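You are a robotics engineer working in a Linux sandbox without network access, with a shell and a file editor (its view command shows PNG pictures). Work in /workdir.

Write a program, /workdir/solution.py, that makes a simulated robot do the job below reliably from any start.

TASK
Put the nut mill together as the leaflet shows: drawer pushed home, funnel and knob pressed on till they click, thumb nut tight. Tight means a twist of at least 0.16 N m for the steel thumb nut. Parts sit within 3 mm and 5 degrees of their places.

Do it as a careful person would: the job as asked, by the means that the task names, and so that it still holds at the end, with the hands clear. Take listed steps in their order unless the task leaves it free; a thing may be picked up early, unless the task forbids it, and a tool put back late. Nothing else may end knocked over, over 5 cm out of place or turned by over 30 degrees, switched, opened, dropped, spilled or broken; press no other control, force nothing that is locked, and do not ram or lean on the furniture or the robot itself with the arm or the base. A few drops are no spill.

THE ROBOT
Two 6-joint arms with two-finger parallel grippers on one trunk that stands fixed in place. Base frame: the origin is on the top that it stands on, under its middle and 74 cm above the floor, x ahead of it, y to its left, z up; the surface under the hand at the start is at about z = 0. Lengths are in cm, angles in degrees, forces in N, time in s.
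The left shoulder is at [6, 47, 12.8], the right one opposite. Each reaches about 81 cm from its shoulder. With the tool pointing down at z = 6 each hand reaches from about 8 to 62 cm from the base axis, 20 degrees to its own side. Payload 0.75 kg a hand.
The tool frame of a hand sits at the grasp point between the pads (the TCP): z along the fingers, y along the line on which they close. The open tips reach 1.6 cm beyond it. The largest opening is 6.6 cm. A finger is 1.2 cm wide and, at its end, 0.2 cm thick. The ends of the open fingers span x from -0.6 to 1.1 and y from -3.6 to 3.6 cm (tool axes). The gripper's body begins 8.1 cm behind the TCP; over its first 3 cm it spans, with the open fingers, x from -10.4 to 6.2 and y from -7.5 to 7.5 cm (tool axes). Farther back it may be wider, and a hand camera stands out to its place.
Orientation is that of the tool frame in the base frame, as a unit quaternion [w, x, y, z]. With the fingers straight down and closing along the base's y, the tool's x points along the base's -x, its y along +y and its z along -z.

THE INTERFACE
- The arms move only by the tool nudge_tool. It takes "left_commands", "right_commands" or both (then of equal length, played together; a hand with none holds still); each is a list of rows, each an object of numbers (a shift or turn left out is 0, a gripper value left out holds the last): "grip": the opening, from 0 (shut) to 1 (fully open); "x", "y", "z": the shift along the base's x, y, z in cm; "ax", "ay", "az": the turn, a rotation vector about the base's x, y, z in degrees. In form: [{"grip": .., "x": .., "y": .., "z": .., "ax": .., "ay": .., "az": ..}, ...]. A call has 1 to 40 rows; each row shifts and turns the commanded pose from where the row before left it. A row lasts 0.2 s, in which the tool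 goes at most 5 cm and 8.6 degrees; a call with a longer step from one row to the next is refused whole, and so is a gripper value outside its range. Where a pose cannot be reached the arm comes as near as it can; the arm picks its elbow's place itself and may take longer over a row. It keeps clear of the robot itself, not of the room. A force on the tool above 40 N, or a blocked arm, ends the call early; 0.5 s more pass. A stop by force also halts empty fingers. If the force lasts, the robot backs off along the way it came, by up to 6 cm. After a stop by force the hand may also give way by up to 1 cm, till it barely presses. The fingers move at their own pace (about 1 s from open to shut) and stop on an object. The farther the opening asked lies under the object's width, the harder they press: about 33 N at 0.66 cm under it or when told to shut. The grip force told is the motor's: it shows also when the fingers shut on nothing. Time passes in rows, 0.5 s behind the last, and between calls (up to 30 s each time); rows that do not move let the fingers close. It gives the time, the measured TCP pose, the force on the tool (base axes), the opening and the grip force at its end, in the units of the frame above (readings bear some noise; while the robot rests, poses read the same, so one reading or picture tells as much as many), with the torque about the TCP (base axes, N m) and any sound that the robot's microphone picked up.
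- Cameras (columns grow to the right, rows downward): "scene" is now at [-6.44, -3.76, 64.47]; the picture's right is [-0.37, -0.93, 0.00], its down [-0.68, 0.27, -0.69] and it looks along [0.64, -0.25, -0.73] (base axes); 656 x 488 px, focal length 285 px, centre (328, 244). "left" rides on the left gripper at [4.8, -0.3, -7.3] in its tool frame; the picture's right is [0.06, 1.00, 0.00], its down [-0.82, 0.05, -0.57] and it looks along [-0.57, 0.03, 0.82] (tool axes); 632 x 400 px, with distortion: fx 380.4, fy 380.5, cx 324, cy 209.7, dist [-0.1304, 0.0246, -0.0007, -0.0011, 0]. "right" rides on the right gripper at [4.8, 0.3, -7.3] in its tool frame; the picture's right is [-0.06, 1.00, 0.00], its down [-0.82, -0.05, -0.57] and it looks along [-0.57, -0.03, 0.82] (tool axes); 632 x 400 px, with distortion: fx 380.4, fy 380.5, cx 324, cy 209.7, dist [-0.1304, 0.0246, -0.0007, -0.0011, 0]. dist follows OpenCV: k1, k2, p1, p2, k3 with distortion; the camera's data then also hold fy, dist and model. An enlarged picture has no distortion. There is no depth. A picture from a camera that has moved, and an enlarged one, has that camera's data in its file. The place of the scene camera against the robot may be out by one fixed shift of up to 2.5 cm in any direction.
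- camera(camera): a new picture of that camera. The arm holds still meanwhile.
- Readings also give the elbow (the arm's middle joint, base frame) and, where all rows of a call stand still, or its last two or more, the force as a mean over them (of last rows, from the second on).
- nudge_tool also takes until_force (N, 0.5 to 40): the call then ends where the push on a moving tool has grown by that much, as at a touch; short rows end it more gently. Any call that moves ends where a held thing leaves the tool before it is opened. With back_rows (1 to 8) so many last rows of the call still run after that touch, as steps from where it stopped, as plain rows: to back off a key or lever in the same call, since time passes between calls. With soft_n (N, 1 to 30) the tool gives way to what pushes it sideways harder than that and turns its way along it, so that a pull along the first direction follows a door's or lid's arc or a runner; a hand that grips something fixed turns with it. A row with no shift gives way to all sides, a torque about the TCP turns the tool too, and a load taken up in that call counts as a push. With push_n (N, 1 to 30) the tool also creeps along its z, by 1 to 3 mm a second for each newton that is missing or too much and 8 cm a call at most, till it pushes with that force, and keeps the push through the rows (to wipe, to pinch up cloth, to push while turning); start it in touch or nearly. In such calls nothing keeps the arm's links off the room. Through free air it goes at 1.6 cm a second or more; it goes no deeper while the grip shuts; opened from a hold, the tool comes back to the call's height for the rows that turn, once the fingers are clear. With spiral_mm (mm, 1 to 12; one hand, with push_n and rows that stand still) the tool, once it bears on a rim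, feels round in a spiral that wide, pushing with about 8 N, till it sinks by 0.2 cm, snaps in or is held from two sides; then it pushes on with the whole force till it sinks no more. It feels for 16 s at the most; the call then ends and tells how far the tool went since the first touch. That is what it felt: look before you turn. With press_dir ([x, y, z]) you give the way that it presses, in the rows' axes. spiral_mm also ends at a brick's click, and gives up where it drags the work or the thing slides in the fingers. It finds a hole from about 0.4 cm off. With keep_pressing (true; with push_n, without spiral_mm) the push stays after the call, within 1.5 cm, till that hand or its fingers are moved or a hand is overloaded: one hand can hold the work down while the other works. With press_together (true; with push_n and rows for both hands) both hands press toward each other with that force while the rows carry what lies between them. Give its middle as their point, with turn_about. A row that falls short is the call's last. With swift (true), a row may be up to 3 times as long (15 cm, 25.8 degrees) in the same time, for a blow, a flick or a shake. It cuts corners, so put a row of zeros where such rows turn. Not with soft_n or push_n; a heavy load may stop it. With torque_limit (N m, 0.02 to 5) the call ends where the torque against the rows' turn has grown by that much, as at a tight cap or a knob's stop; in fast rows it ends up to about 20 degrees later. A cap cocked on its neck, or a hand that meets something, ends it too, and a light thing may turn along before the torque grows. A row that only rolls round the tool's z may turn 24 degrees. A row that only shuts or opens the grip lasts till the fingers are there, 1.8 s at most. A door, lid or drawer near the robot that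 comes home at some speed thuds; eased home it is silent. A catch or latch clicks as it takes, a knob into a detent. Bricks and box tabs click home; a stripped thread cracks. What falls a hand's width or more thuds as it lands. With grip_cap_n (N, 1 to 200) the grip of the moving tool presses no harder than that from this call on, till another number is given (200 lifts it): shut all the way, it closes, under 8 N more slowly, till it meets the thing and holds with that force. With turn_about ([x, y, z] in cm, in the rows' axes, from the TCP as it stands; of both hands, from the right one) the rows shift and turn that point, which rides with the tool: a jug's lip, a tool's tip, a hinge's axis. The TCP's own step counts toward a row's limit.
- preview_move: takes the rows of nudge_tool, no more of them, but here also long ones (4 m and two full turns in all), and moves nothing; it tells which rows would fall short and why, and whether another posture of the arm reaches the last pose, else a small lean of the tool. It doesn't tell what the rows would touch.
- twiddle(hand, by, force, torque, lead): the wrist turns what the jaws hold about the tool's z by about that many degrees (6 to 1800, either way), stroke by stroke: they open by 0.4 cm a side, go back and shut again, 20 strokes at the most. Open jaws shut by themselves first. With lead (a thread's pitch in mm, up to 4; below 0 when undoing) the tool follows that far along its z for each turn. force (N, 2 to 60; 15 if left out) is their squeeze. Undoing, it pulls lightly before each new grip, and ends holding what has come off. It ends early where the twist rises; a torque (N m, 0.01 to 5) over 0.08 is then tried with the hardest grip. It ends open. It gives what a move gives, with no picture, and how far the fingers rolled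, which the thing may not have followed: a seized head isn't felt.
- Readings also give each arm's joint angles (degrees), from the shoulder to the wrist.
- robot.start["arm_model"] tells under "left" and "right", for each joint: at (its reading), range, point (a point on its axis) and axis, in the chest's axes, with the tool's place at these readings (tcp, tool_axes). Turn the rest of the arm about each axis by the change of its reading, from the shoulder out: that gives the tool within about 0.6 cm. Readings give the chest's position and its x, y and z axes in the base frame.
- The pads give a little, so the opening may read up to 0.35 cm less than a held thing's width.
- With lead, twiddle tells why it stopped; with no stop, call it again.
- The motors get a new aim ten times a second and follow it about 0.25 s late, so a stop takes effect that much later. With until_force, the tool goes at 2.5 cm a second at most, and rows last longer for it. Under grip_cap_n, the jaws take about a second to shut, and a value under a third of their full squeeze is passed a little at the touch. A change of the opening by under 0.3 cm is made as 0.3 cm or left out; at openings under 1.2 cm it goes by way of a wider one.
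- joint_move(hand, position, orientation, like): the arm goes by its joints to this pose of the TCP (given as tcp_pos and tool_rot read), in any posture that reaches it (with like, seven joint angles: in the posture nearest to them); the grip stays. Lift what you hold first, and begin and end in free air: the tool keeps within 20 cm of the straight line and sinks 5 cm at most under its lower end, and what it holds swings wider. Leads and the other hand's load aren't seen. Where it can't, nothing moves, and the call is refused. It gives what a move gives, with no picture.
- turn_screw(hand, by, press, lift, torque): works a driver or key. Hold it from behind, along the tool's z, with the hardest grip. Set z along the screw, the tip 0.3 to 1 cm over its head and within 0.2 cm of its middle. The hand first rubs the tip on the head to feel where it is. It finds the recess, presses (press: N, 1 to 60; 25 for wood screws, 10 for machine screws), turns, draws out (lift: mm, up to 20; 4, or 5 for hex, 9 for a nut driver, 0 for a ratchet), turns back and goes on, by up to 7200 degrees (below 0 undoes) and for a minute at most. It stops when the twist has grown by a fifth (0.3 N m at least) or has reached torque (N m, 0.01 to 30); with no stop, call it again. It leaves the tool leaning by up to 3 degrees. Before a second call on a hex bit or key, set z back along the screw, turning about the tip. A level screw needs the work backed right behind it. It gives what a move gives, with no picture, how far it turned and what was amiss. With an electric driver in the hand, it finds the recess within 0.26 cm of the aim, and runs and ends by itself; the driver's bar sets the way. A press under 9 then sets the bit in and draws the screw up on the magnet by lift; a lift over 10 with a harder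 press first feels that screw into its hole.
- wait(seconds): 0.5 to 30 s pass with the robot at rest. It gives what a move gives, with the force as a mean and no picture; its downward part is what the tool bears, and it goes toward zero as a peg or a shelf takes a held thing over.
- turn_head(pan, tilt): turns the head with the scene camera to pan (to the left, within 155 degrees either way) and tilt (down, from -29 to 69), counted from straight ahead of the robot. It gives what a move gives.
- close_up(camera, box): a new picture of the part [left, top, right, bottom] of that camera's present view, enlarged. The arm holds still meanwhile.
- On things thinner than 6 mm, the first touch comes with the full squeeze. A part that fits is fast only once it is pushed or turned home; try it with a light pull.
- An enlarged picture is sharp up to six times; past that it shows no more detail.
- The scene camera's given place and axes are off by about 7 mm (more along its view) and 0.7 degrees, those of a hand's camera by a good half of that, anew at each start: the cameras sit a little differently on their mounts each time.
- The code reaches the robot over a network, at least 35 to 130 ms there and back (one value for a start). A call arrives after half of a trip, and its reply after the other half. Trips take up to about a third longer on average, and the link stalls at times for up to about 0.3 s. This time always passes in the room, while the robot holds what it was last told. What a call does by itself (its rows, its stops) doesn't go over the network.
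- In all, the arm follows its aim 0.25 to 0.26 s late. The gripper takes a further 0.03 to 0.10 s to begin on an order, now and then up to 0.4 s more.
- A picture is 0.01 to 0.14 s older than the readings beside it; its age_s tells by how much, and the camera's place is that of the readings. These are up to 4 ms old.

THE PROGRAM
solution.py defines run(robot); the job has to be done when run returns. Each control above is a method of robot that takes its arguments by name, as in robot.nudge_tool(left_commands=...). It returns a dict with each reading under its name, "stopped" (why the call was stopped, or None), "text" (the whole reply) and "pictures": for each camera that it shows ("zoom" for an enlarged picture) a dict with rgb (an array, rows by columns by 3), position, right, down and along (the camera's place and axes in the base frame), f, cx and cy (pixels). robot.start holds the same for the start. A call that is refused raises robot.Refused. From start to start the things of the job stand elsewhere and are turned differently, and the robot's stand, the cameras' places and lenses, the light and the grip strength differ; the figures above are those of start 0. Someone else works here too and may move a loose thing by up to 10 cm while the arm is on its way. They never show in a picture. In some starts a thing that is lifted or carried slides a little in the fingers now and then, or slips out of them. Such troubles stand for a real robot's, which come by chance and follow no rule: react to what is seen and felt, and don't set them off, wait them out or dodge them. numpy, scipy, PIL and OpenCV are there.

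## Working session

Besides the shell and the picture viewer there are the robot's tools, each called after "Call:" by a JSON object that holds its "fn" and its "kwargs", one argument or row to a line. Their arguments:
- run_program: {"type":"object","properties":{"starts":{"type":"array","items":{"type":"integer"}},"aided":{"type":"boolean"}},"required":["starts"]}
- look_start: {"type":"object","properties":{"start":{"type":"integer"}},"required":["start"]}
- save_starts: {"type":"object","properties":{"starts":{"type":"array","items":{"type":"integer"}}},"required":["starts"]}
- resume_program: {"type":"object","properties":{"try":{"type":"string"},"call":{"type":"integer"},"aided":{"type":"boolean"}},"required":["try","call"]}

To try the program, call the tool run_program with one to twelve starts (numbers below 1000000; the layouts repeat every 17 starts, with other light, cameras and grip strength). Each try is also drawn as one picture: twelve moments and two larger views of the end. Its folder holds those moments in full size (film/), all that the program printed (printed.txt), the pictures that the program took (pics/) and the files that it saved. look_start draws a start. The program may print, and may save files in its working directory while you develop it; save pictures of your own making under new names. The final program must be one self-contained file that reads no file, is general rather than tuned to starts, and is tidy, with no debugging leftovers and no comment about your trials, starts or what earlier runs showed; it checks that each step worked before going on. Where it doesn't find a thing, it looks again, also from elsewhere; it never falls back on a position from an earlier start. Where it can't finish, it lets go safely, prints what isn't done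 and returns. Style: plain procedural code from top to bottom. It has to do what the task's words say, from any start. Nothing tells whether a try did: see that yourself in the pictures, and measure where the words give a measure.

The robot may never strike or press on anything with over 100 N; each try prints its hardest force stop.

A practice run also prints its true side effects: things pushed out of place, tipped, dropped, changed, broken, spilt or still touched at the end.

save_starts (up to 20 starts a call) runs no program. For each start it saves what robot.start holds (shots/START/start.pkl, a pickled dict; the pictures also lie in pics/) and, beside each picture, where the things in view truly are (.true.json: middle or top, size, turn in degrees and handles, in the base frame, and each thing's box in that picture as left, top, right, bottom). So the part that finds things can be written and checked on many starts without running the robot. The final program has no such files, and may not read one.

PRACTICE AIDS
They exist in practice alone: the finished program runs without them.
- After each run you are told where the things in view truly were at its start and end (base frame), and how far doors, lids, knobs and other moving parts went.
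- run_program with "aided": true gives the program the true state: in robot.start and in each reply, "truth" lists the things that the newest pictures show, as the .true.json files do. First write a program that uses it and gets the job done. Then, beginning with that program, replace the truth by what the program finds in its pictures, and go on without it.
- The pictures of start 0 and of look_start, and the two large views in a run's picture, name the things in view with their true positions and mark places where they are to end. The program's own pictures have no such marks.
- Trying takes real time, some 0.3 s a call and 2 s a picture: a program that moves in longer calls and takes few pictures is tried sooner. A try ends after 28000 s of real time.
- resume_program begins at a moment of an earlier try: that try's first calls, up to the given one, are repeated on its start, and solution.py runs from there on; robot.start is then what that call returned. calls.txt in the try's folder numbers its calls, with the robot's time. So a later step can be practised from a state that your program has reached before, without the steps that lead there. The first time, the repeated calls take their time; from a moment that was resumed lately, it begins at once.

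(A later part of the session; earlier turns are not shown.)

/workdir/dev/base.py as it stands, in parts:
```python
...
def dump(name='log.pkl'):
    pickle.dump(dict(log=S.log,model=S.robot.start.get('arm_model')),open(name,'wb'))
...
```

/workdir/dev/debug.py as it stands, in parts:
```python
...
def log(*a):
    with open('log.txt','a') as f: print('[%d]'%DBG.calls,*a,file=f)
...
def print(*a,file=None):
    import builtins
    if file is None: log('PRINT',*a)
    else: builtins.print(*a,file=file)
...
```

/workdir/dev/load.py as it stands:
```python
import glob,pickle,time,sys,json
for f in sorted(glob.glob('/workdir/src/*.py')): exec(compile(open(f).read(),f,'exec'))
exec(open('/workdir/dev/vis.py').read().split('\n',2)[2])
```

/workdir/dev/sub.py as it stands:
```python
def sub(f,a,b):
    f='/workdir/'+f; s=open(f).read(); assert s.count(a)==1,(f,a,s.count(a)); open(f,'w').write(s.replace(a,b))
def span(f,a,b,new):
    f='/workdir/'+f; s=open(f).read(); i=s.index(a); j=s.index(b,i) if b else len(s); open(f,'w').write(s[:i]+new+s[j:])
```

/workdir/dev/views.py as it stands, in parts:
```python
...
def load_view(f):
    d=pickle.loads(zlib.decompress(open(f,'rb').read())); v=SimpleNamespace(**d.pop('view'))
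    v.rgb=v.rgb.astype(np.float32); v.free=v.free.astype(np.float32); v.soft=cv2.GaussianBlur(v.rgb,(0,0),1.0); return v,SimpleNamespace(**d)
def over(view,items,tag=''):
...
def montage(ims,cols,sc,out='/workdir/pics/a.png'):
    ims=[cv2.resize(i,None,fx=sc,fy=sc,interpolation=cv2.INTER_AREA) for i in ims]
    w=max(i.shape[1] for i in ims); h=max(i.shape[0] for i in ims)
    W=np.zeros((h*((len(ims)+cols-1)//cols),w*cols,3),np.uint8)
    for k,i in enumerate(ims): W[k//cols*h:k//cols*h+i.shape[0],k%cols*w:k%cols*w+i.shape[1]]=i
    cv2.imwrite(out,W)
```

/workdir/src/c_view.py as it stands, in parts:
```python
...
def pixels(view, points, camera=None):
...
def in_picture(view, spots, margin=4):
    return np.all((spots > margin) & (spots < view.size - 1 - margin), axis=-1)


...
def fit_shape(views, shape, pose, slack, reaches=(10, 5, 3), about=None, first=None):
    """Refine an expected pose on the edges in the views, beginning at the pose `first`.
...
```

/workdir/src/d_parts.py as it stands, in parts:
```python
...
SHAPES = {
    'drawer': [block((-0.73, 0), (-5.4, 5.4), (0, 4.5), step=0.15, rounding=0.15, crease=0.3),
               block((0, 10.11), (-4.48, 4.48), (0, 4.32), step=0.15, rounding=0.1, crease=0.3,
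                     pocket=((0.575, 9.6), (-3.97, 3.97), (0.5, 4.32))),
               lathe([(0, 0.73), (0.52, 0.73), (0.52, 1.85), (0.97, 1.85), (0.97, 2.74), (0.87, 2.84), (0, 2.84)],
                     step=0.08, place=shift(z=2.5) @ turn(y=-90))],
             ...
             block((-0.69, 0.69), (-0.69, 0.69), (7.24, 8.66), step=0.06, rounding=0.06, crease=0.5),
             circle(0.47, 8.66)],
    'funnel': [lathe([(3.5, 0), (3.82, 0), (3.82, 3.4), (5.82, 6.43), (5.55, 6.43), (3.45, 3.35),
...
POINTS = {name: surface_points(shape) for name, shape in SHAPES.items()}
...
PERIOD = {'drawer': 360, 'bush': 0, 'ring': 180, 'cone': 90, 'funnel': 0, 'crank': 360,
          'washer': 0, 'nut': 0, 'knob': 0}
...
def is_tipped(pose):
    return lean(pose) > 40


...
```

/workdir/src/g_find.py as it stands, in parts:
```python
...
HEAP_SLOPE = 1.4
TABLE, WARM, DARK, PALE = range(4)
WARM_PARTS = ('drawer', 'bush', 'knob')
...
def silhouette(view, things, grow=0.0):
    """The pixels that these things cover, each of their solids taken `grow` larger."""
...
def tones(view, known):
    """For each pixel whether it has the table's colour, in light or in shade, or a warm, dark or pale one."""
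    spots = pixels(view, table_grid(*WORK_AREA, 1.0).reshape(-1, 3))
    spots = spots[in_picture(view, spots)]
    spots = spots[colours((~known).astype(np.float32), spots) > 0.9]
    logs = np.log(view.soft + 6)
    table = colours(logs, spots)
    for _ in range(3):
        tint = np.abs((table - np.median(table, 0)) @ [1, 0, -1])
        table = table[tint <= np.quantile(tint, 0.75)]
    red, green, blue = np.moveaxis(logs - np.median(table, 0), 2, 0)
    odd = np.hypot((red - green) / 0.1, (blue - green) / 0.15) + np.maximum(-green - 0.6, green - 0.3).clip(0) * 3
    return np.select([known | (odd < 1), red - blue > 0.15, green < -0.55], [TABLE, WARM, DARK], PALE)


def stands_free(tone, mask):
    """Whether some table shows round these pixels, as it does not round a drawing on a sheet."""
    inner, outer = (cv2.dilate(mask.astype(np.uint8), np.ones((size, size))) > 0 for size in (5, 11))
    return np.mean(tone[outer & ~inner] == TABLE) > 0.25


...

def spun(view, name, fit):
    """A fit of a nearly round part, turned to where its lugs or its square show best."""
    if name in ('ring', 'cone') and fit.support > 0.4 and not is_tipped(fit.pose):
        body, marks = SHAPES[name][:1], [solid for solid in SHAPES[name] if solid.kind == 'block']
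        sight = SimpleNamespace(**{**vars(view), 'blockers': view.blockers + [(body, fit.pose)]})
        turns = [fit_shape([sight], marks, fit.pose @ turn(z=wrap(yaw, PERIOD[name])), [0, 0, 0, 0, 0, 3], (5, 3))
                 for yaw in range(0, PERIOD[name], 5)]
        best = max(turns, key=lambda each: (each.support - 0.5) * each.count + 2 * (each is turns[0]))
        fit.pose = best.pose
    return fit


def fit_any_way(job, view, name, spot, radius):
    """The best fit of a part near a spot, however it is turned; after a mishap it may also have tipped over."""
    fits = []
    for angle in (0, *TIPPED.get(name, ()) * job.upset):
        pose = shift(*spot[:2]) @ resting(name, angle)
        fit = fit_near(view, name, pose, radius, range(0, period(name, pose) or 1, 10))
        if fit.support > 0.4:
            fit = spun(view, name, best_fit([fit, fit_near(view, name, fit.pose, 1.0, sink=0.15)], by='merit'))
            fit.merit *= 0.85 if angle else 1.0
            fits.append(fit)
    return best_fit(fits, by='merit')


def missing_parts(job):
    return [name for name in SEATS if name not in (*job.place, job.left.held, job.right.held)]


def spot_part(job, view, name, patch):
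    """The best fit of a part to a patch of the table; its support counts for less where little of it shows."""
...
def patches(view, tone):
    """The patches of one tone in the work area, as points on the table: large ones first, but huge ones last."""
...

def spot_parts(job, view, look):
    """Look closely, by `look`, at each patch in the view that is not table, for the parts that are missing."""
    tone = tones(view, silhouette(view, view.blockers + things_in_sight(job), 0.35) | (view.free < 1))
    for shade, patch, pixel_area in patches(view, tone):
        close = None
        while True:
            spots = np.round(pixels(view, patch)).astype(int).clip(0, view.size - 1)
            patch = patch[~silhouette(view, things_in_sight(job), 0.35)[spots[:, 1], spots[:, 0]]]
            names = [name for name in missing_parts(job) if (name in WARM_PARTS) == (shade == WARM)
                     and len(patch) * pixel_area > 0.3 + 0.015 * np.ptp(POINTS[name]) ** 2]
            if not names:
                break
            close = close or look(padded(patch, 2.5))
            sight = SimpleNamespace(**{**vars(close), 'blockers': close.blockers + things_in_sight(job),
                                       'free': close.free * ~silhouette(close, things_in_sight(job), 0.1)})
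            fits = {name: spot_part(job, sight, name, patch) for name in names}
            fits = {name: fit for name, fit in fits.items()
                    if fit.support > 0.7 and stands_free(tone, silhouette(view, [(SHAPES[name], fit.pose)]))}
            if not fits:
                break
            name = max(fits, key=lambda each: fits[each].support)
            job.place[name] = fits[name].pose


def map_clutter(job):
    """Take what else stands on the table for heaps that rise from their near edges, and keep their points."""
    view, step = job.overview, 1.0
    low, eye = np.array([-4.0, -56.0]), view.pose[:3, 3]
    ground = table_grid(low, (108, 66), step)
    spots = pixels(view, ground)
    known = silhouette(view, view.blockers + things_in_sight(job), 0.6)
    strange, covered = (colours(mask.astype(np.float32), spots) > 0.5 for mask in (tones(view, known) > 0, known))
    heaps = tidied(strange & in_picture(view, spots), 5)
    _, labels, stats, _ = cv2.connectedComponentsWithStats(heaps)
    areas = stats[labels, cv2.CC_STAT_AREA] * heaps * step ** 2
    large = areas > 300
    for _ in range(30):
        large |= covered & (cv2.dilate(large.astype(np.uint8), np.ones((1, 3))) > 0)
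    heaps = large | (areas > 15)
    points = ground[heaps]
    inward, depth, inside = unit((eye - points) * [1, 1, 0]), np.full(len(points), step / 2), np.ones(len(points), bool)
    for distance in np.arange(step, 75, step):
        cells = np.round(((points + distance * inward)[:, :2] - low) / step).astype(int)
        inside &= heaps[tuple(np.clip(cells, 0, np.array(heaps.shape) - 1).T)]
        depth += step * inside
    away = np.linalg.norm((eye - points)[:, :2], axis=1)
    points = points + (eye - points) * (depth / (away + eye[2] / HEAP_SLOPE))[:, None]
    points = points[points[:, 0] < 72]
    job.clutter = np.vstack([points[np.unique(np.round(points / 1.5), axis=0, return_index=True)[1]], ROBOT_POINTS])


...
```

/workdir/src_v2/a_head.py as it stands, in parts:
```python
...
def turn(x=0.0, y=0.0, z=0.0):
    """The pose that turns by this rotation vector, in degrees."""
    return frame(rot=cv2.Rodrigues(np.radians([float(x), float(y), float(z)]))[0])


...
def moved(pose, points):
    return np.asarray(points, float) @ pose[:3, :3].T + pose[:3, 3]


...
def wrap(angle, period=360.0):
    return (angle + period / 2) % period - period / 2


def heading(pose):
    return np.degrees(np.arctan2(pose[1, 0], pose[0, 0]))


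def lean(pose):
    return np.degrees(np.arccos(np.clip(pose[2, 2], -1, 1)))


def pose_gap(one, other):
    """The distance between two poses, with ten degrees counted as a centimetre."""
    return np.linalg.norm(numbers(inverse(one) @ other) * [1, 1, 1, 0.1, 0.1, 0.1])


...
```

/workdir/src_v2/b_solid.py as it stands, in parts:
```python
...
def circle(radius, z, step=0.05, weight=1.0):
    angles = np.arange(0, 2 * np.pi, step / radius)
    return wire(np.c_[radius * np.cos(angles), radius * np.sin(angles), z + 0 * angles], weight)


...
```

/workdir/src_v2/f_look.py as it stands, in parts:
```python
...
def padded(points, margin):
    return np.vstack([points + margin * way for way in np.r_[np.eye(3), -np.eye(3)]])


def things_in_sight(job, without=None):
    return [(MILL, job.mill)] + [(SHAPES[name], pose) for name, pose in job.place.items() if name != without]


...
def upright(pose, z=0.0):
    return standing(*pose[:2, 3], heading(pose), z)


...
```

```bash
cd /workdir && for s in 0 2 4 7; do echo "--- $s"; grep -E "EXP|Error|NOWAY" runs/032_start$s/log.txt | sed 's/  */ /g' | cut -c1-140; done
```

```text
--- 0
[99] EXP spotted funnel true 37.54 -38.12 4.60 tilt 73 yaw -76.0 | est ('37.52 -38.12 4.56', 73)
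[138] EXP relayed funnel true 11.99 11.97 3.20 tilt 0 yaw 142.0 | est ('11.89 12.17 3.32', 0)
[201] EXP spotted bush true 5.76 -9.07 0.70 tilt 90 yaw -59.0 | est ('5.57 -9.01 0.79', 90)
[241] EXP relayed bush true 15.06 -0.17 0.50 tilt 0 yaw -165.0 | est ('14.95 -0.09 0.50', 0)
[310] EXP spotted cone true 38.70 -33.13 1.30 tilt 94 yaw 62.0 | est None
[391] EXP trouble cone the cone cannot be found
[492] EXP trouble cone the cone cannot be found
[587] EXP trouble cone the cone cannot be found
[687] EXP trouble cone the cone cannot be found
[739] EXP trouble in laying ring the ring is not where it was
[847] EXP trouble ring the ring cannot be found
[957] EXP trouble ring the ring cannot be found
[1067] EXP trouble ring the ring cannot be found
[1173] EXP trouble ring the ring cannot be found
[1252] EXP spotted knob true 14.88 -33.47 1.20 tilt 74 yaw 112.0 | est ('14.82 -33.41 1.25', 76)
[1288] EXP relayed knob true 6.00 -12.37 1.60 tilt 0 yaw -141.0 | est ('5.88 -12.28 1.64', 0)
[1351] EXP spotted nut true 6.24 -27.28 1.50 tilt 90 yaw -30.0 | est None
[1365] EXP searched nut true 6.24 -27.28 1.50 tilt 90 yaw -30.0 | est ('21.63 0.59 1.47', 90)
[1367] EXP trouble nut the nut is not where it was
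[1399] EXP trouble nut the right arm was stopped: stopped in row 6 (right hand): the held thing left the tool; the commanded pose is now the
[1432] EXP trouble nut the right arm was stopped: stopped in row 5 (right hand): the held thing left the tool; the commanded pose is now the
[1494] EXP searched nut true 12.70 -31.55 1.50 tilt 90 yaw 152.0 | est ('12.78 -31.33 1.46', 90)
[1527] EXP relayed nut true 20.00 -3.62 0.80 tilt 0 yaw -164.0 | est ('20.02 -3.55 0.73', 0)
--- 2
[98] EXP trouble in laying ring the ring is not where it was
[142] EXP cannot lay bush
[215] EXP spotted cone true 26.82 -29.89 1.30 tilt 94 yaw 179.0 | est None
[223] EXP searched cone true 26.82 -29.89 1.30 tilt 94 yaw 179.0 | est ('26.81 -29.84 1.42', 95)
[261] EXP relayed cone true 11.72 -30.28 4.30 tilt 0 yaw 90.0 | est ('11.56 -30.16 4.27', 0)
[299] EXP spotted funnel true 32.68 -32.98 4.60 tilt 73 yaw 141.0 | est ('32.49 -33.04 4.62', 73)
[331] EXP relayed funnel true 35.83 -35.92 3.20 tilt 0 yaw -88.0 | est ('35.66 -36.01 3.20', 0)
[352] EXP cannot lay nut
[381] EXP spotted knob true 45.10 -2.64 1.20 tilt 76 yaw 104.0 | est ('24.58 6.27 1.26', 76)
[384] EXP trouble knob the knob is not where it was
[407] EXP trouble knob the knob is not where it was
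[427] EXP trouble knob the knob is not where it was
[449] EXP trouble knob the knob is not where it was
--- 4
[109] EXP spotted funnel true 14.59 -2.12 4.60 tilt 73 yaw -39.0 | est ('14.40 -2.20 4.67', 73)
[141] EXP relayed funnel true 15.02 12.28 3.20 tilt 0 yaw 62.0 | est ('14.67 12.16 3.33', 0)
[195] EXP spotted ring true 26.68 -38.82 2.80 tilt 90 yaw -29.0 | est ('26.85 -39.03 2.70', 90)
[230] EXP relayed ring true 26.80 -36.32 1.50 tilt 0 yaw -87.0 | est ('27.10 -36.67 1.20', 0)
[292] EXP spotted bush true 35.63 -33.20 0.70 tilt 90 yaw -30.0 | est ('35.68 -33.23 0.79', 90)
[329] EXP relayed bush true 5.75 -30.14 0.70 tilt 90 yaw 0.0 | est ('5.73 -30.37 0.80', 90)
[363] EXP relayed bush true 15.01 -0.02 0.50 tilt 180 yaw 7.0 | est ('14.79 -0.10 0.50', 0)
[431] EXP spotted cone true 39.13 -32.93 1.30 tilt 94 yaw 23.0 | est None
[437] EXP searched cone true 39.13 -32.93 1.30 tilt 94 yaw 23.0 | est ('39.27 -32.89 1.35', 95)
[470] EXP relayed cone true 38.90 -36.03 4.30 tilt 0 yaw 120.0 | est ('39.10 -36.08 4.23', 0)
[527] EXP spotted knob true 5.55 -30.04 1.20 tilt 76 yaw -86.0 | est ('5.60 -30.34 1.25', 76)
[557] EXP relayed knob true 32.45 -30.17 1.60 tilt 0 yaw -75.0 | est ('32.52 -30.23 1.62', 0)
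[590] EXP trouble in laying nut the right arm was stopped: stopped in row 14 (right hand): the held thing left the tool; the commanded pose 
[695] EXP trouble nut the nut cannot be found
[798] EXP trouble nut the nut cannot be found
[900] EXP searched nut true 7.30 -35.36 1.50 tilt 90 yaw -154.0 | est ('7.59 -35.47 1.47', 90)
[900] NOWAY relay nut 0.6
[900] NOWAY relay nut 0.15
[900] NOWAY relay nut -0.3
[900] EXP no relay nut
--- 7
[92] EXP cannot lay bush
[140] EXP spotted knob true 32.65 9.04 1.20 tilt 74 yaw -156.0 | est ('32.76 9.12 1.26', 76)
[178] EXP relayed knob true 32.86 2.84 1.60 tilt 0 yaw 9.0 | est ('32.94 2.90 1.66', 0)
[236] EXP spotted ring true 35.47 -3.25 2.80 tilt 90 yaw -120.0 | est ('35.59 -3.16 2.66', 90)
[276] EXP relayed ring true 41.47 -2.54 1.50 tilt 0 yaw 133.0 | est ('41.82 -2.50 1.23', 0)
[312] EXP spotted nut true 21.43 -38.98 1.50 tilt 90 yaw 1.0 | est None
[364] EXP searched nut true 21.43 -38.98 1.50 tilt 90 yaw 1.0 | est ('21.42 -38.91 1.44', 90)
[394] EXP relayed nut true 12.58 -3.69 0.80 tilt 0 yaw 40.0 | est None
[417] EXP searched nut true 12.58 -3.69 0.80 tilt 0 yaw 40.0 | est ('12.63 -3.69 0.76', 0)
[445] EXP trouble in laying cone the cone is not where it was
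[536] EXP trouble cone the cone cannot be found
[627] EXP trouble cone the cone cannot be found
[718] EXP trouble cone the cone cannot be found
[809] EXP trouble cone the cone cannot be found
[860] EXP spotted funnel true 42.52 -34.54 4.50 tilt 73 yaw -107.0 | est ('42.32 -34.57 4.61', 73)
[894] EXP relayed funnel true 41.54 11.86 3.20 tilt 0 yaw -45.0 | est ('41.62 11.94 3.30', 0)
```

```bash
cd /workdir && grep -E "^\[(30[0-9]|31[0-9]|32[0-9]|73[0-9]|74[0-9])\] (spot|fit_near|take|OFF)" runs/032_start0/log.txt | cut -c1-250; grep -E "^\[(3[78][0-9])\] (spot|fit_near|take|OFF)" runs/032_start2/log.txt | cut -c1-250;  grep -E "^\[(9[0-9])\] (spot|fit_near|take|OFF)" runs/032_start2/log.txt | cut -c1-250; grep -E "^\[(44[0-9]|45[0-9])\] (spot|fit_near|take|OFF)" runs/032_start7/log.txt | cut -c1-250; ls runs/032_start0/pics | head -5; ls runs/032_start0/pics | wc -l
```

```text
[310] spot scene 298 cpu 52 ['drawer 0.92@299(27,3)', 'bush 0.77@299(29,-1)', 'knob 0.77@299(46,-5)', 'funnel 0.93@300(12,12)', 'nut 0.54@300(15,15)', 'ring 0.88@302(49,10)', 'washer 0.69@302(56,4)', 'crank 0.87@303(24,-34)', 'washer 0.66@303(23,-34)
[321] spot right 313 cpu 11 ['cone 0.56@315(35,-31)', 'cone 0.54@317(31,21)', 'cone 0.59@319(35,-31)'] missing ['cone'] o 36
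[326] spot right 324 cpu 3 ['cone 0.52@325(54,4)'] missing ['cone'] o 37
[737] take right ring cost 3.0 [ 4. 34. 91. 26. 97. 26.]
[739] fit_near ring 0.25 661 0.17 0.67 -0.02 -1.66 o 115
[381] spot scene 372 cpu 51 ['drawer 0.76@373(14,8)', 'bush 0.73@373(24,-0)', 'knob 0.84@373(26,6)', 'drawer 0.76@373(14,8)', 'bush 0.73@373(24,-0)', 'funnel 0.88@374(36,-36)', 'ring 0.90@376(34,9)', 'washer 0.75@376(33,12)', 'cone 0.89@377(12,-30)',
[381] OFF nut -8.73 -21.10 -0.01 -0.00 -0.00 -0.00
[381] OFF knob 13.59 15.92 1.66 -46.88 -85.52 0.00
[381] OFF bush -26.64 -7.16 0.81 -28.34 -101.22 -0.00
[381] take right knob cost 2.125 [ 77.  45.  60. -18.  69. -99.]
[384] fit_near knob 0.18 245 0.19 -0.32 0.39 -2.32 o 51
[95] take right ring cost 3.0 [  53.   45.   69.   47.   66. -100.]
[98] fit_near ring 0.12 521 2.13 -0.59 0.05 7.25 o 8
[442] take right cone cost 3.0 [ 74.  33.  84. -51.  50.  93.]
[445] fit_near cone 0.12 350 2.60 0.97 0.00 -4.04 o 60
000_left.json
000_left.png
000_right.json
000_right.png
000_scene.json
1698
```

```bash
cd /workdir && python3 - <<'E'
import cv2,numpy as np,glob
exec(open('dev/views.py').read())
def P(r,n): return cv2.imread(glob.glob('runs/032_start%d/pics/%03d_*.png'%(r,n))[0])
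def O(r,n): return cv2.imread('runs/032_start%d/o%03d.jpg'%(r,n))
montage([O(0,36),P(0,315),O(0,115),O(2,8),O(7,60),O(2,51),P(2,373),O(2,50)],4,.6)
E
```

```text
Traceback (most recent call last):
  File "<stdin>", line 5, in <module>
  File "<stdin>", line 3, in P
IndexError: list index out of range
```

View /workdir/pics/a.png

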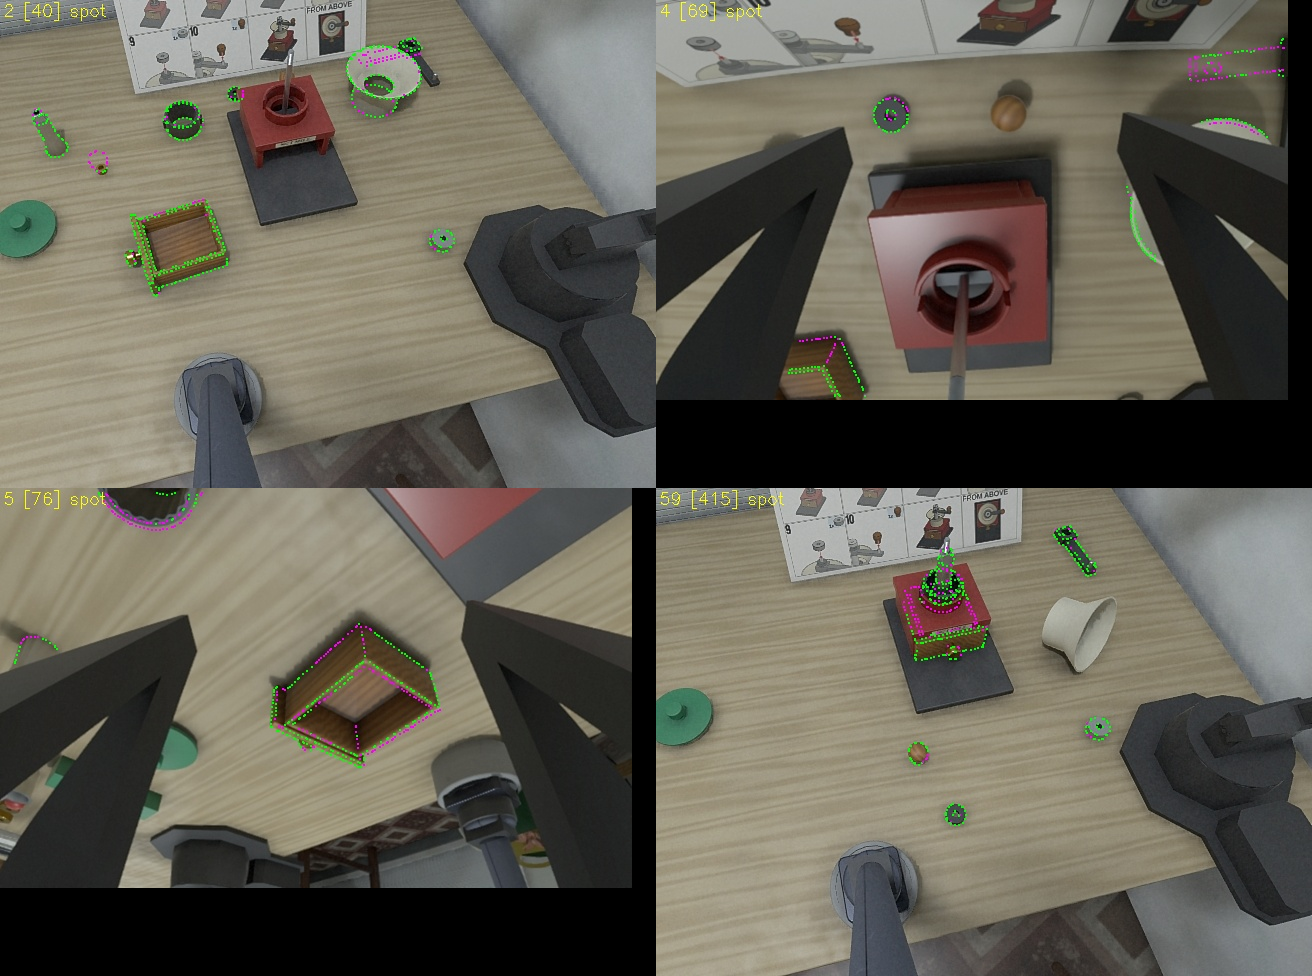

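```bash
cd /workdir && ls runs/032_start0/pics | sed -n 100,106p; python3 - <<'E'
import cv2,numpy as np,glob
exec(open('dev/views.py').read())
def P(r,n): return over(load_view('runs/032_start%d/v%04d.pkz'%(r,n))[0],[],str(n))
def O(r,n): return cv2.imread('runs/032_start%d/o%03d.jpg'%(r,n))
montage([O(0,36),P(0,315),O(0,115),O(2,8),O(7,60),O(2,51),P(2,373),O(2,50)],4,.6)
E
```

```text
1019_zoom.png
101_zoom.json
101_zoom.png
1024_zoom.json
1024_zoom.png
1026_zoom.json
1026_zoom.png
```

View /workdir/pics/a.png

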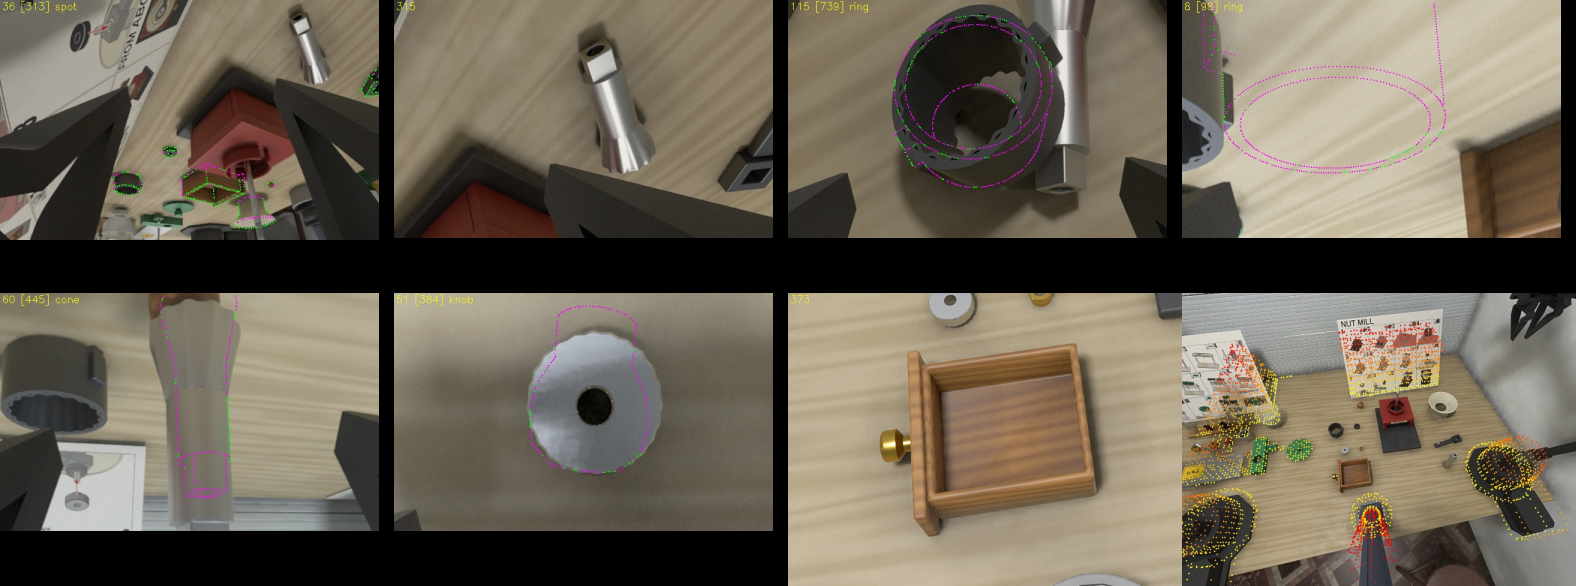

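```bash
cd /workdir && cat > dev/t16.py <<'E'
exec(open('/workdir/dev/views.py').read())
ims=[]; job=SimpleNamespace(upset=True)
for a in sys.argv[1:]:
    r,n,name,x,y=a.split(','); v,k=load_view(glob.glob('/workdir/runs/%s/v%04d.pkz'%(r,int(n)))[0])
    f=fit_any_way(job,v,name,np.array([float(x),float(y),0]),3.0)
    if f.pose is None: print(a,'none'); ims.append(over(v,[],a)); continue
    print(a,v.camera,'%.2f %.2f %.0f'%(f.support,f.score,f.merit),f.count,round(lean(f.pose)))
    im=over(v,[(SHAPES[name],f.pose)],a); u=pixels(v,moved(f.pose,POINTS[name])); c=(u.min(0)+u.max(0))/2; s=np.ptp(u,axis=0).max()*.65
    M=np.array([[190/s,0,190-c[0]*190/s],[0,190/s,190-c[1]*190/s]]); ims.append(cv2.warpAffine(im,M,(380,380)))
montage(ims,4,1)
E
for r in 032_start0:29[89] 032_start0:30. 032_start2:21. 032_start2:22. 032_start4:4[23]. 032_start7:3[01]. 032_start7:39. 032_start0:13[45]. ; do python3 - $r <<'E'
import sys,re
r,p=sys.argv[1].split(':')
for l in open('runs/%s/log.txt'%r):
    if re.match(r'\[%s\] spot'%p,l): print(r,l[:22],[x for x in re.findall(r"'([^']*)'",l) if x.startswith(('cone','nut'))])
E
done; grep -nE "^\[4[2-6].\]" runs/032_start7/log.txt | cut -c1-170 | head -40
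```

```text
032_start2 [215] spot scene 204 c ['cone 0.63@208(26,-26)', 'cone 0.64@209(27,-26)', 'nut 0.53@209(27,-27)', 'nut 0.82@210(33,-49)', 'cone']
032_start2 [221] spot right 218 c ['cone 0.67@220(27,-26)', 'cone 0.72@221(27,-26)']
032_start4 [431] spot scene 420 c ['cone 0.66@426(37,-29)', 'nut 0.97@428(18,-28)', 'cone 0.69@429(37,-29)', 'cone']
032_start4 [435] spot right 434 c ['cone 0.70@435(37,-29)']
032_start7 [312] spot scene 301 c ['nut 0.51@303(46,-42)', 'cone 0.87@309(43,10)', 'nut 0.63@310(21,-40)', 'nut']
032_start7 [317] spot right 315 c ['nut']
032_start7 [394] spot scene 383 c ['nut 0.56@385(46,-42)', 'cone 0.88@391(43,10)', 'nut']
032_start7 [399] spot right 397 c ['nut']
032_start0 [1351] spot scene 1335 ['nut 0.53@1337(16,14)', 'nut 0.52@1343(43,-37)', 'nut 0.51@1344(45,-5)', 'nut 0.67@1345(6,-28)', 'nut 0.52@1350(36,-30)', 'cone', 'nut']
128:[421]  settle True 0 0.10 -0.06 0.06
129:[426]  advance True 5 -0.03 0.12 -0.16 F 1.40 -0.90 3.50 
130:[431]  settle False 5 -0.06 0.06 -0.23
131:[434] grip cone w 2.07 0.81 432 -0.05 -0.02 -0.07 -0.14 -0.47 -1.88 o 58
132:[436] grip cone w 2.07 0.79 417 0.00 0.01 -0.02 0.09 -0.10 0.68 o 59
133:[440]  advance False 3 0.01 0.02 3.11 F -4.60 6.50 1.00 part z 3.11
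134:[442] take right cone cost 3.0 [ 74.  33.  84. -51.  50.  93.]
135:[445] fit_near cone 0.12 350 2.60 0.97 0.00 -4.04 o 60
136:[445] EXP trouble in laying cone the cone is not where it was
137:[450] mill scene True 0.93 858 -0.01 0.00 0.01 o 61
138:[452] mill scene True 0.93 857 -0.00 -0.00 0.00 o 62
139:[452] SEAT drawer None sup 0.0 -17.13 26.05 -1.53 0.00 0.00 -19.08 true ('-17.20 25.88 -1.36 -19.00', 0) o 63
140:[463] spot scene 454 cpu 39 ['drawer 0.78@455(13,8)', 'bush 0.55@455(12,9)', 'funnel 0.84@456(43,-41)', 'crank 0.76@458(31,-46)', 'ring 0.88@459(42,-3)', 'cone 0.55@4
141:[463] clutter 2926 o 65
142:[468] spot right 466 cpu 2 ['cone 0.61@467(52,-36)', 'cone 0.64@468(52,-36)'] missing ['cone'] o 66
```

```bash
cd /workdir && python3 dev/t16.py 032_start0,315,cone,38.7,-33.1 032_start2,209,cone,26.8,-29.9 032_start2,220,cone,26.8,-29.9 032_start4,426,cone,39,-33 032_start4,435,cone,39,-33 032_start7,310,nut,21.4,-39 032_start0,1345,nut,6.2,-27.3 032_start7,467,cone,52,-36; grep -E "^\[(39[0-9]|4[01][0-9])\] spot" runs/032_start7/log.txt | cut -c1-400
```

```text
032_start0,315,cone,38.7,-33.1 right 0.55 0.39 36 290 95
032_start2,209,cone,26.8,-29.9 scene 0.63 0.36 25 231 95
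032_start2,220,cone,26.8,-29.9 right 0.66 0.46 32 188 95
032_start4,426,cone,39,-33 scene 0.65 0.39 27 210 95
032_start4,435,cone,39,-33 right 0.70 0.38 32 266 95
032_start7,310,nut,21.4,-39 scene 0.63 0.42 29 156 90
032_start0,1345,nut,6.2,-27.3 scene 0.73 0.37 22 154 90
032_start7,467,cone,52,-36 none
[394] spot scene 383 cpu 54 ['drawer 0.79@384(13,8)', 'bush 0.54@384(12,9)', 'knob 0.84@384(12,-3)', 'drawer 0.79@384(13,8)', 'bush 0.54@384(12,9)', 'funnel 0.84@385(43,-41)', 'nut 0.56@385(46,-42)', 'crank 0.75@387(31,-46)', 'ring 0.88@388(42,-3)', 'washer 0.71@388(42,0)', 'washer 0.92@390(27,-35)', 'cone 0.88@391(43,10)', 'bush 0.93@392(27,-3)'] missing ['nut'] o 51
[399] spot right 397 cpu 2 [] missing ['nut'] o 53
[407] spot right 403 cpu 11 ['nut 0.52@404(56,-34)', 'nut 0.52@405(56,-34)', 'nut 0.55@406(56,-35)', 'nut 0.52@407(54,-25)'] missing ['nut'] o 54
[415] spot right 410 cpu 7 ['nut 0.95@415(13,-4)'] missing [] o 55
```

View /workdir/pics/a.png

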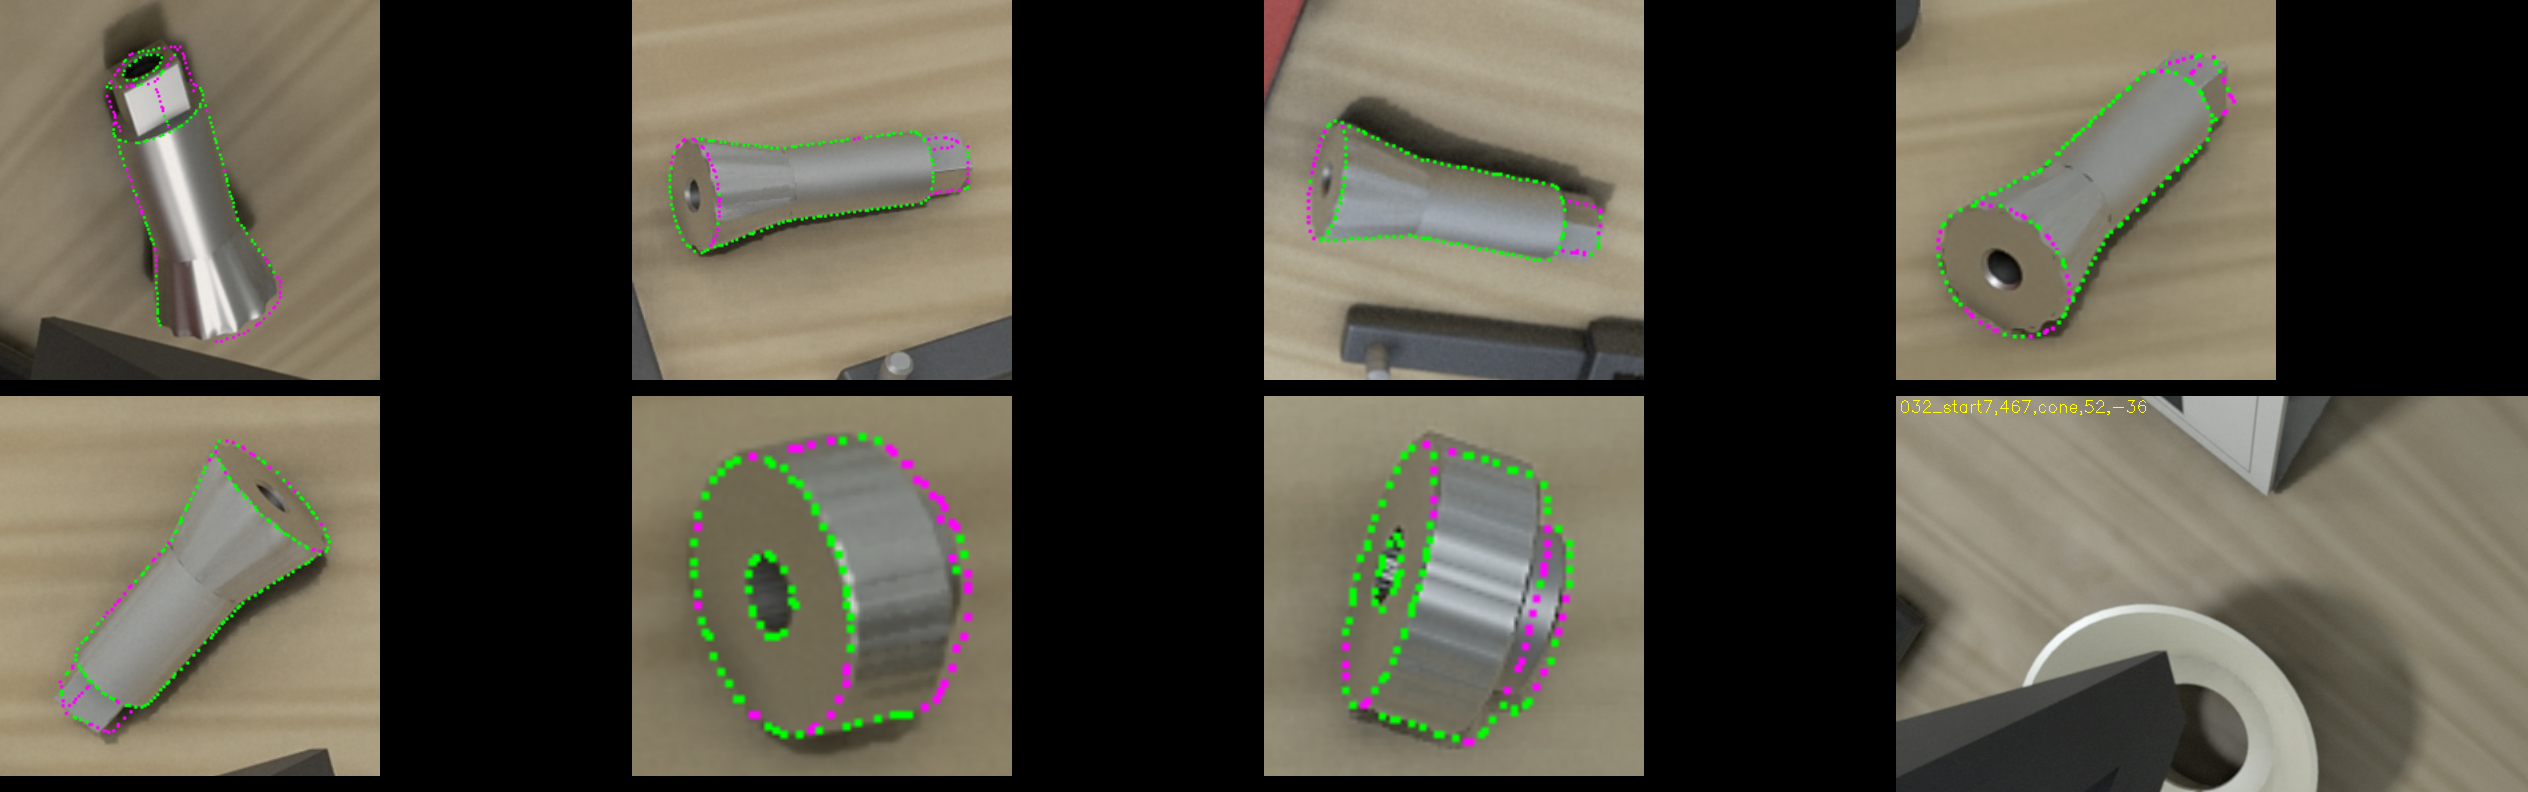

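```bash
cd /workdir && python3 - <<'E'
exec(open('dev/sub.py').read())
sub('src/d_parts.py',"             circle(0.47, 8.66)],","             circle(0.47, 8.66), circle(0.47, 0)],")
span('src/g_find.py','def spun(view, name, fit):','def fit_any_way','''def spun(view, name, fit):
    """A fit of a nearly round part, turned to where its lugs or its square show best.

    A part that has tipped over may roll, so only its support is taken from that turn.
    """
    if name in ('ring', 'cone') and fit.support > 0.4:
        body, marks = SHAPES[name][:1], [solid for solid in SHAPES[name] if solid.kind == 'block']
        sight = SimpleNamespace(**{**vars(view), 'blockers': view.blockers + [(body, fit.pose)]})
        turns = [fit_shape([sight], marks, fit.pose @ turn(z=wrap(yaw, PERIOD[name])), [0, 0, 0, 0, 0, 3], (5, 3))
                 for yaw in range(0, PERIOD[name], 5)]
        best = max(turns, key=lambda each: (each.support - 0.5) * each.count + 2 * (each is turns[0]))
        pose = fit.pose if is_tipped(fit.pose) else best.pose
        fit = fit_shape([view], SHAPES[name], best.pose, [0.05, 0.05, 0.05, 0, 0, 0], (3,))
        fit.pose = pose
    return fit


''')
span('src/g_find.py','def spot_parts(job, view, look):','def map_clutter','''def is_credible(job, view, tone, name, fit, spots):
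    """Whether a fit bears out: it has the part's tone, and either clear edges or the extent of the patch's pixels."""
    if fit.support < 0.5 or any(name == other and pose_gap(upright(fit.pose), upright(pose) @ turn(z=heading(fit.pose) - heading(pose))) < 2
                                for other, pose in job.mirages):
        return False
    thing = [(SHAPES[name], fit.pose)]
    outline = silhouette(view, thing)
    shown = tone[outline & (tone != KNOWN)]
    fit.filled = np.sum(shown == WARM if name in WARM_PARTS else shown > WARM) / (len(shown) + 1)
    fit.covered = silhouette(view, thing, 0.25)[spots[:, 1], spots[:, 0]].mean()
    return fit.filled > 0.25 and stands_free(tone, outline) and (fit.support > 0.7 or fit.covered > 0.85)


def spot_parts(job, view, look):
    """Look closely, by `look`, at each patch in the view that is not table, for the parts that are missing."""
    tone = tones(view, silhouette(view, view.blockers + things_in_sight(job), 0.35) | (view.free < 1))
    for shade, patch, pixel_area in patches(view, tone):
        close = None
        while True:
            spots = np.round(pixels(view, patch)).astype(int).clip(0, view.size - 1)
            unexplained = tone[spots[:, 1], spots[:, 0]] != KNOWN
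            patch, spots = patch[unexplained], spots[unexplained]
            names = [name for name in missing_parts(job) if (name in WARM_PARTS) == (shade == WARM)
                     and len(patch) * pixel_area > 0.3 + 0.015 * np.ptp(POINTS[name]) ** 2]
            if not names:
                break
            close = close or look(padded(patch, 2.5))
            sight = SimpleNamespace(**{**vars(close), 'blockers': close.blockers + things_in_sight(job),
                                       'free': close.free * ~silhouette(close, things_in_sight(job), 0.1)})
            fits = {name: spot_part(job, sight, name, patch) for name in names}
            fits = {name: fit for name, fit in fits.items() if is_credible(job, view, tone, name, fit, spots)}
            if not fits:
                break
            name = max(fits, key=lambda each: fits[each].merit)
            job.place[name] = fits[name].pose
            tone[silhouette(view, [(SHAPES[name], job.place[name])], 0.35)] = KNOWN


''')
sub('src/g_find.py',"TABLE, WARM, DARK, PALE = range(4)","KNOWN, TABLE, WARM, DARK, PALE = range(5)")
sub('src/g_find.py',"np.select([known | (odd < 1), red - blue > 0.15, green < -0.55], [TABLE, WARM, DARK], PALE)","np.select([known, odd < 1, red - blue > 0.15, green < -0.55], [KNOWN, TABLE, WARM, DARK], PALE)")
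sub('src/g_find.py',"np.mean(tone[outer & ~inner] == TABLE) > 0.25","np.mean(tone[outer & ~inner] <= TABLE) > 0.25")
sub('src/g_find.py',"(tones(view, known) > 0, known)","(tones(view, known) > TABLE, known)")
sub('src/g_find.py',"""any(name == other and pose_gap(upright(fit.pose), upright(pose) @ turn(z=heading(fit.pose) - heading(pose))) < 2
                                for other, pose in job.mirages):""","""any(np.linalg.norm(fit.pose[:2, 3] - spot) < 2 for spot in job.mirages[name]):""")
E
cat > dev/t17.py <<'E'
exec(open('/workdir/dev/views.py').read())
import collections
_c=is_credible
def is_credible(job,view,tone,name,f,spots):
    r=_c(job,view,tone,name,f,spots)
    if f.support>.5: REC.append((name,f,r))
    return r
out=[]
for run in sorted(sum((glob.glob('/workdir/runs/%s*'%a) for a in sys.argv[2:]),[])):
  F=sorted(glob.glob(run+'/v*.pkz')); V=[load_view(f) for f in F]; nh=0
  for k,(v,d) in enumerate(V):
    if d.kind!='wide': continue
    nh+=v.camera!='scene'
    if v.camera!='scene' and nh>10: continue
    tiles=[v]
    for w,dd in V[k+1:]:
        if dd.kind!='spot': break
        w.blockers=v.blockers; w.free=np.ones_like(w.free) if w.camera=='scene' else w.free; tiles.append(w)
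    nxt=next((dd.place for w,dd in V[k+1:] if dd.kind in('wide','over')),{})
    job=SimpleNamespace(mill=d.mill,place=dict(d.place),fitted=[],left=SimpleNamespace(held=None),right=SimpleNamespace(held=None),upset=True,mirages=collections.defaultdict(list))
    def look(p):
        global LAST
        LAST=max([w for w in tiles if in_picture(w,pixels(w,p)).mean()>.9] or [v],key=lambda w:w.focal[0]); return LAST
    REC=[]; t=time.time(); spot_parts(job,v,look)
    for name,f,r in REC:
        same=name in nxt and np.linalg.norm((nxt[name]-f.pose)[:3,3])<1.2 and abs(lean(nxt[name])-lean(f.pose))<20
        out.append(dict(run=run[-11:].strip('/'),id=v.id,cam=v.camera,name=name,pose=f.pose,sup=f.support,score=f.score,merit=f.merit,fill=getattr(f,'filled',-1),cov=getattr(f,'covered',-1),cred=r,taken=job.place.get(name) is f.pose,same=same))
    miss=[n for n in nxt if n not in job.place]
    if miss: print(run[-11:],v.id,v.camera,'now missed',miss,flush=True)
  pickle.dump(out,open('/tmp/spot_%s.pkl'%sys.argv[1],'wb'))
E
export OMP_NUM_THREADS=1 OPENBLAS_NUM_THREADS=1; python3 - <<'E'
import cProfile,pstats,sys
sys.argv=['x','p','031_start17']
cProfile.run(open('/workdir/dev/t17.py').read(),'/tmp/prof'); pstats.Stats('/tmp/prof').sort_stats('cumtime').print_stats(18)
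E
```

```text
031_start17 40 scene now missed ['cone']
Mon Dec 28 05:00:41 2026    /tmp/prof

         14641583 function calls (14623152 primitive calls) in 63.653 seconds

   Ordered by: cumulative time
   List reduced from 2706 to 18 due to restriction <18>

   ncalls  tottime  percall  cumtime  percall filename:lineno(function)
    553/1    0.006    0.000   63.659   63.659 {built-in method builtins.exec}
        1    0.005    0.005   62.450   62.450 /workdir/src/g_find.py:144(spot_parts)
       37    0.001    0.000   62.224    1.682 /workdir/src/g_find.py:106(spot_part)
       37    0.003    0.000   62.160    1.680 /workdir/src/g_find.py:89(fit_any_way)
      125    0.022    0.000   57.992    0.464 /workdir/src/g_find.py:58(fit_near)
     3844    0.321    0.000   41.898    0.011 /workdir/src/c_view.py:39(visible_edges)
      125   12.767    0.102   37.291    0.298 /workdir/src/c_view.py:130(slide_search)
     3844    0.300    0.000   36.741    0.010 /workdir/src/b_solid.py:138(hidden)
   166068   12.279    0.000   35.659    0.000 /workdir/src/b_solid.py:102(blocks_sight)
      655    0.516    0.001   24.763    0.038 /workdir/src/c_view.py:76(fit_shape)
   970708   15.498    0.000   15.498    0.000 {method 'reduce' of 'numpy.ufunc' objects}
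   641682    4.534    0.000   14.037    0.000 /workdir/src/a_head.py:57(dot)
   129922    2.618    0.000    9.269    0.000 /workdir/src/b_solid.py:96(slab_span)
       49    0.002    0.000    4.157    0.085 /workdir/src/g_find.py:72(spun)
     3844    0.592    0.000    3.883    0.001 /workdir/src/b_solid.py:150(all_edges)
   132046    0.055    0.000    3.348    0.000 {method 'max' of 'numpy.ndarray' objects}
```

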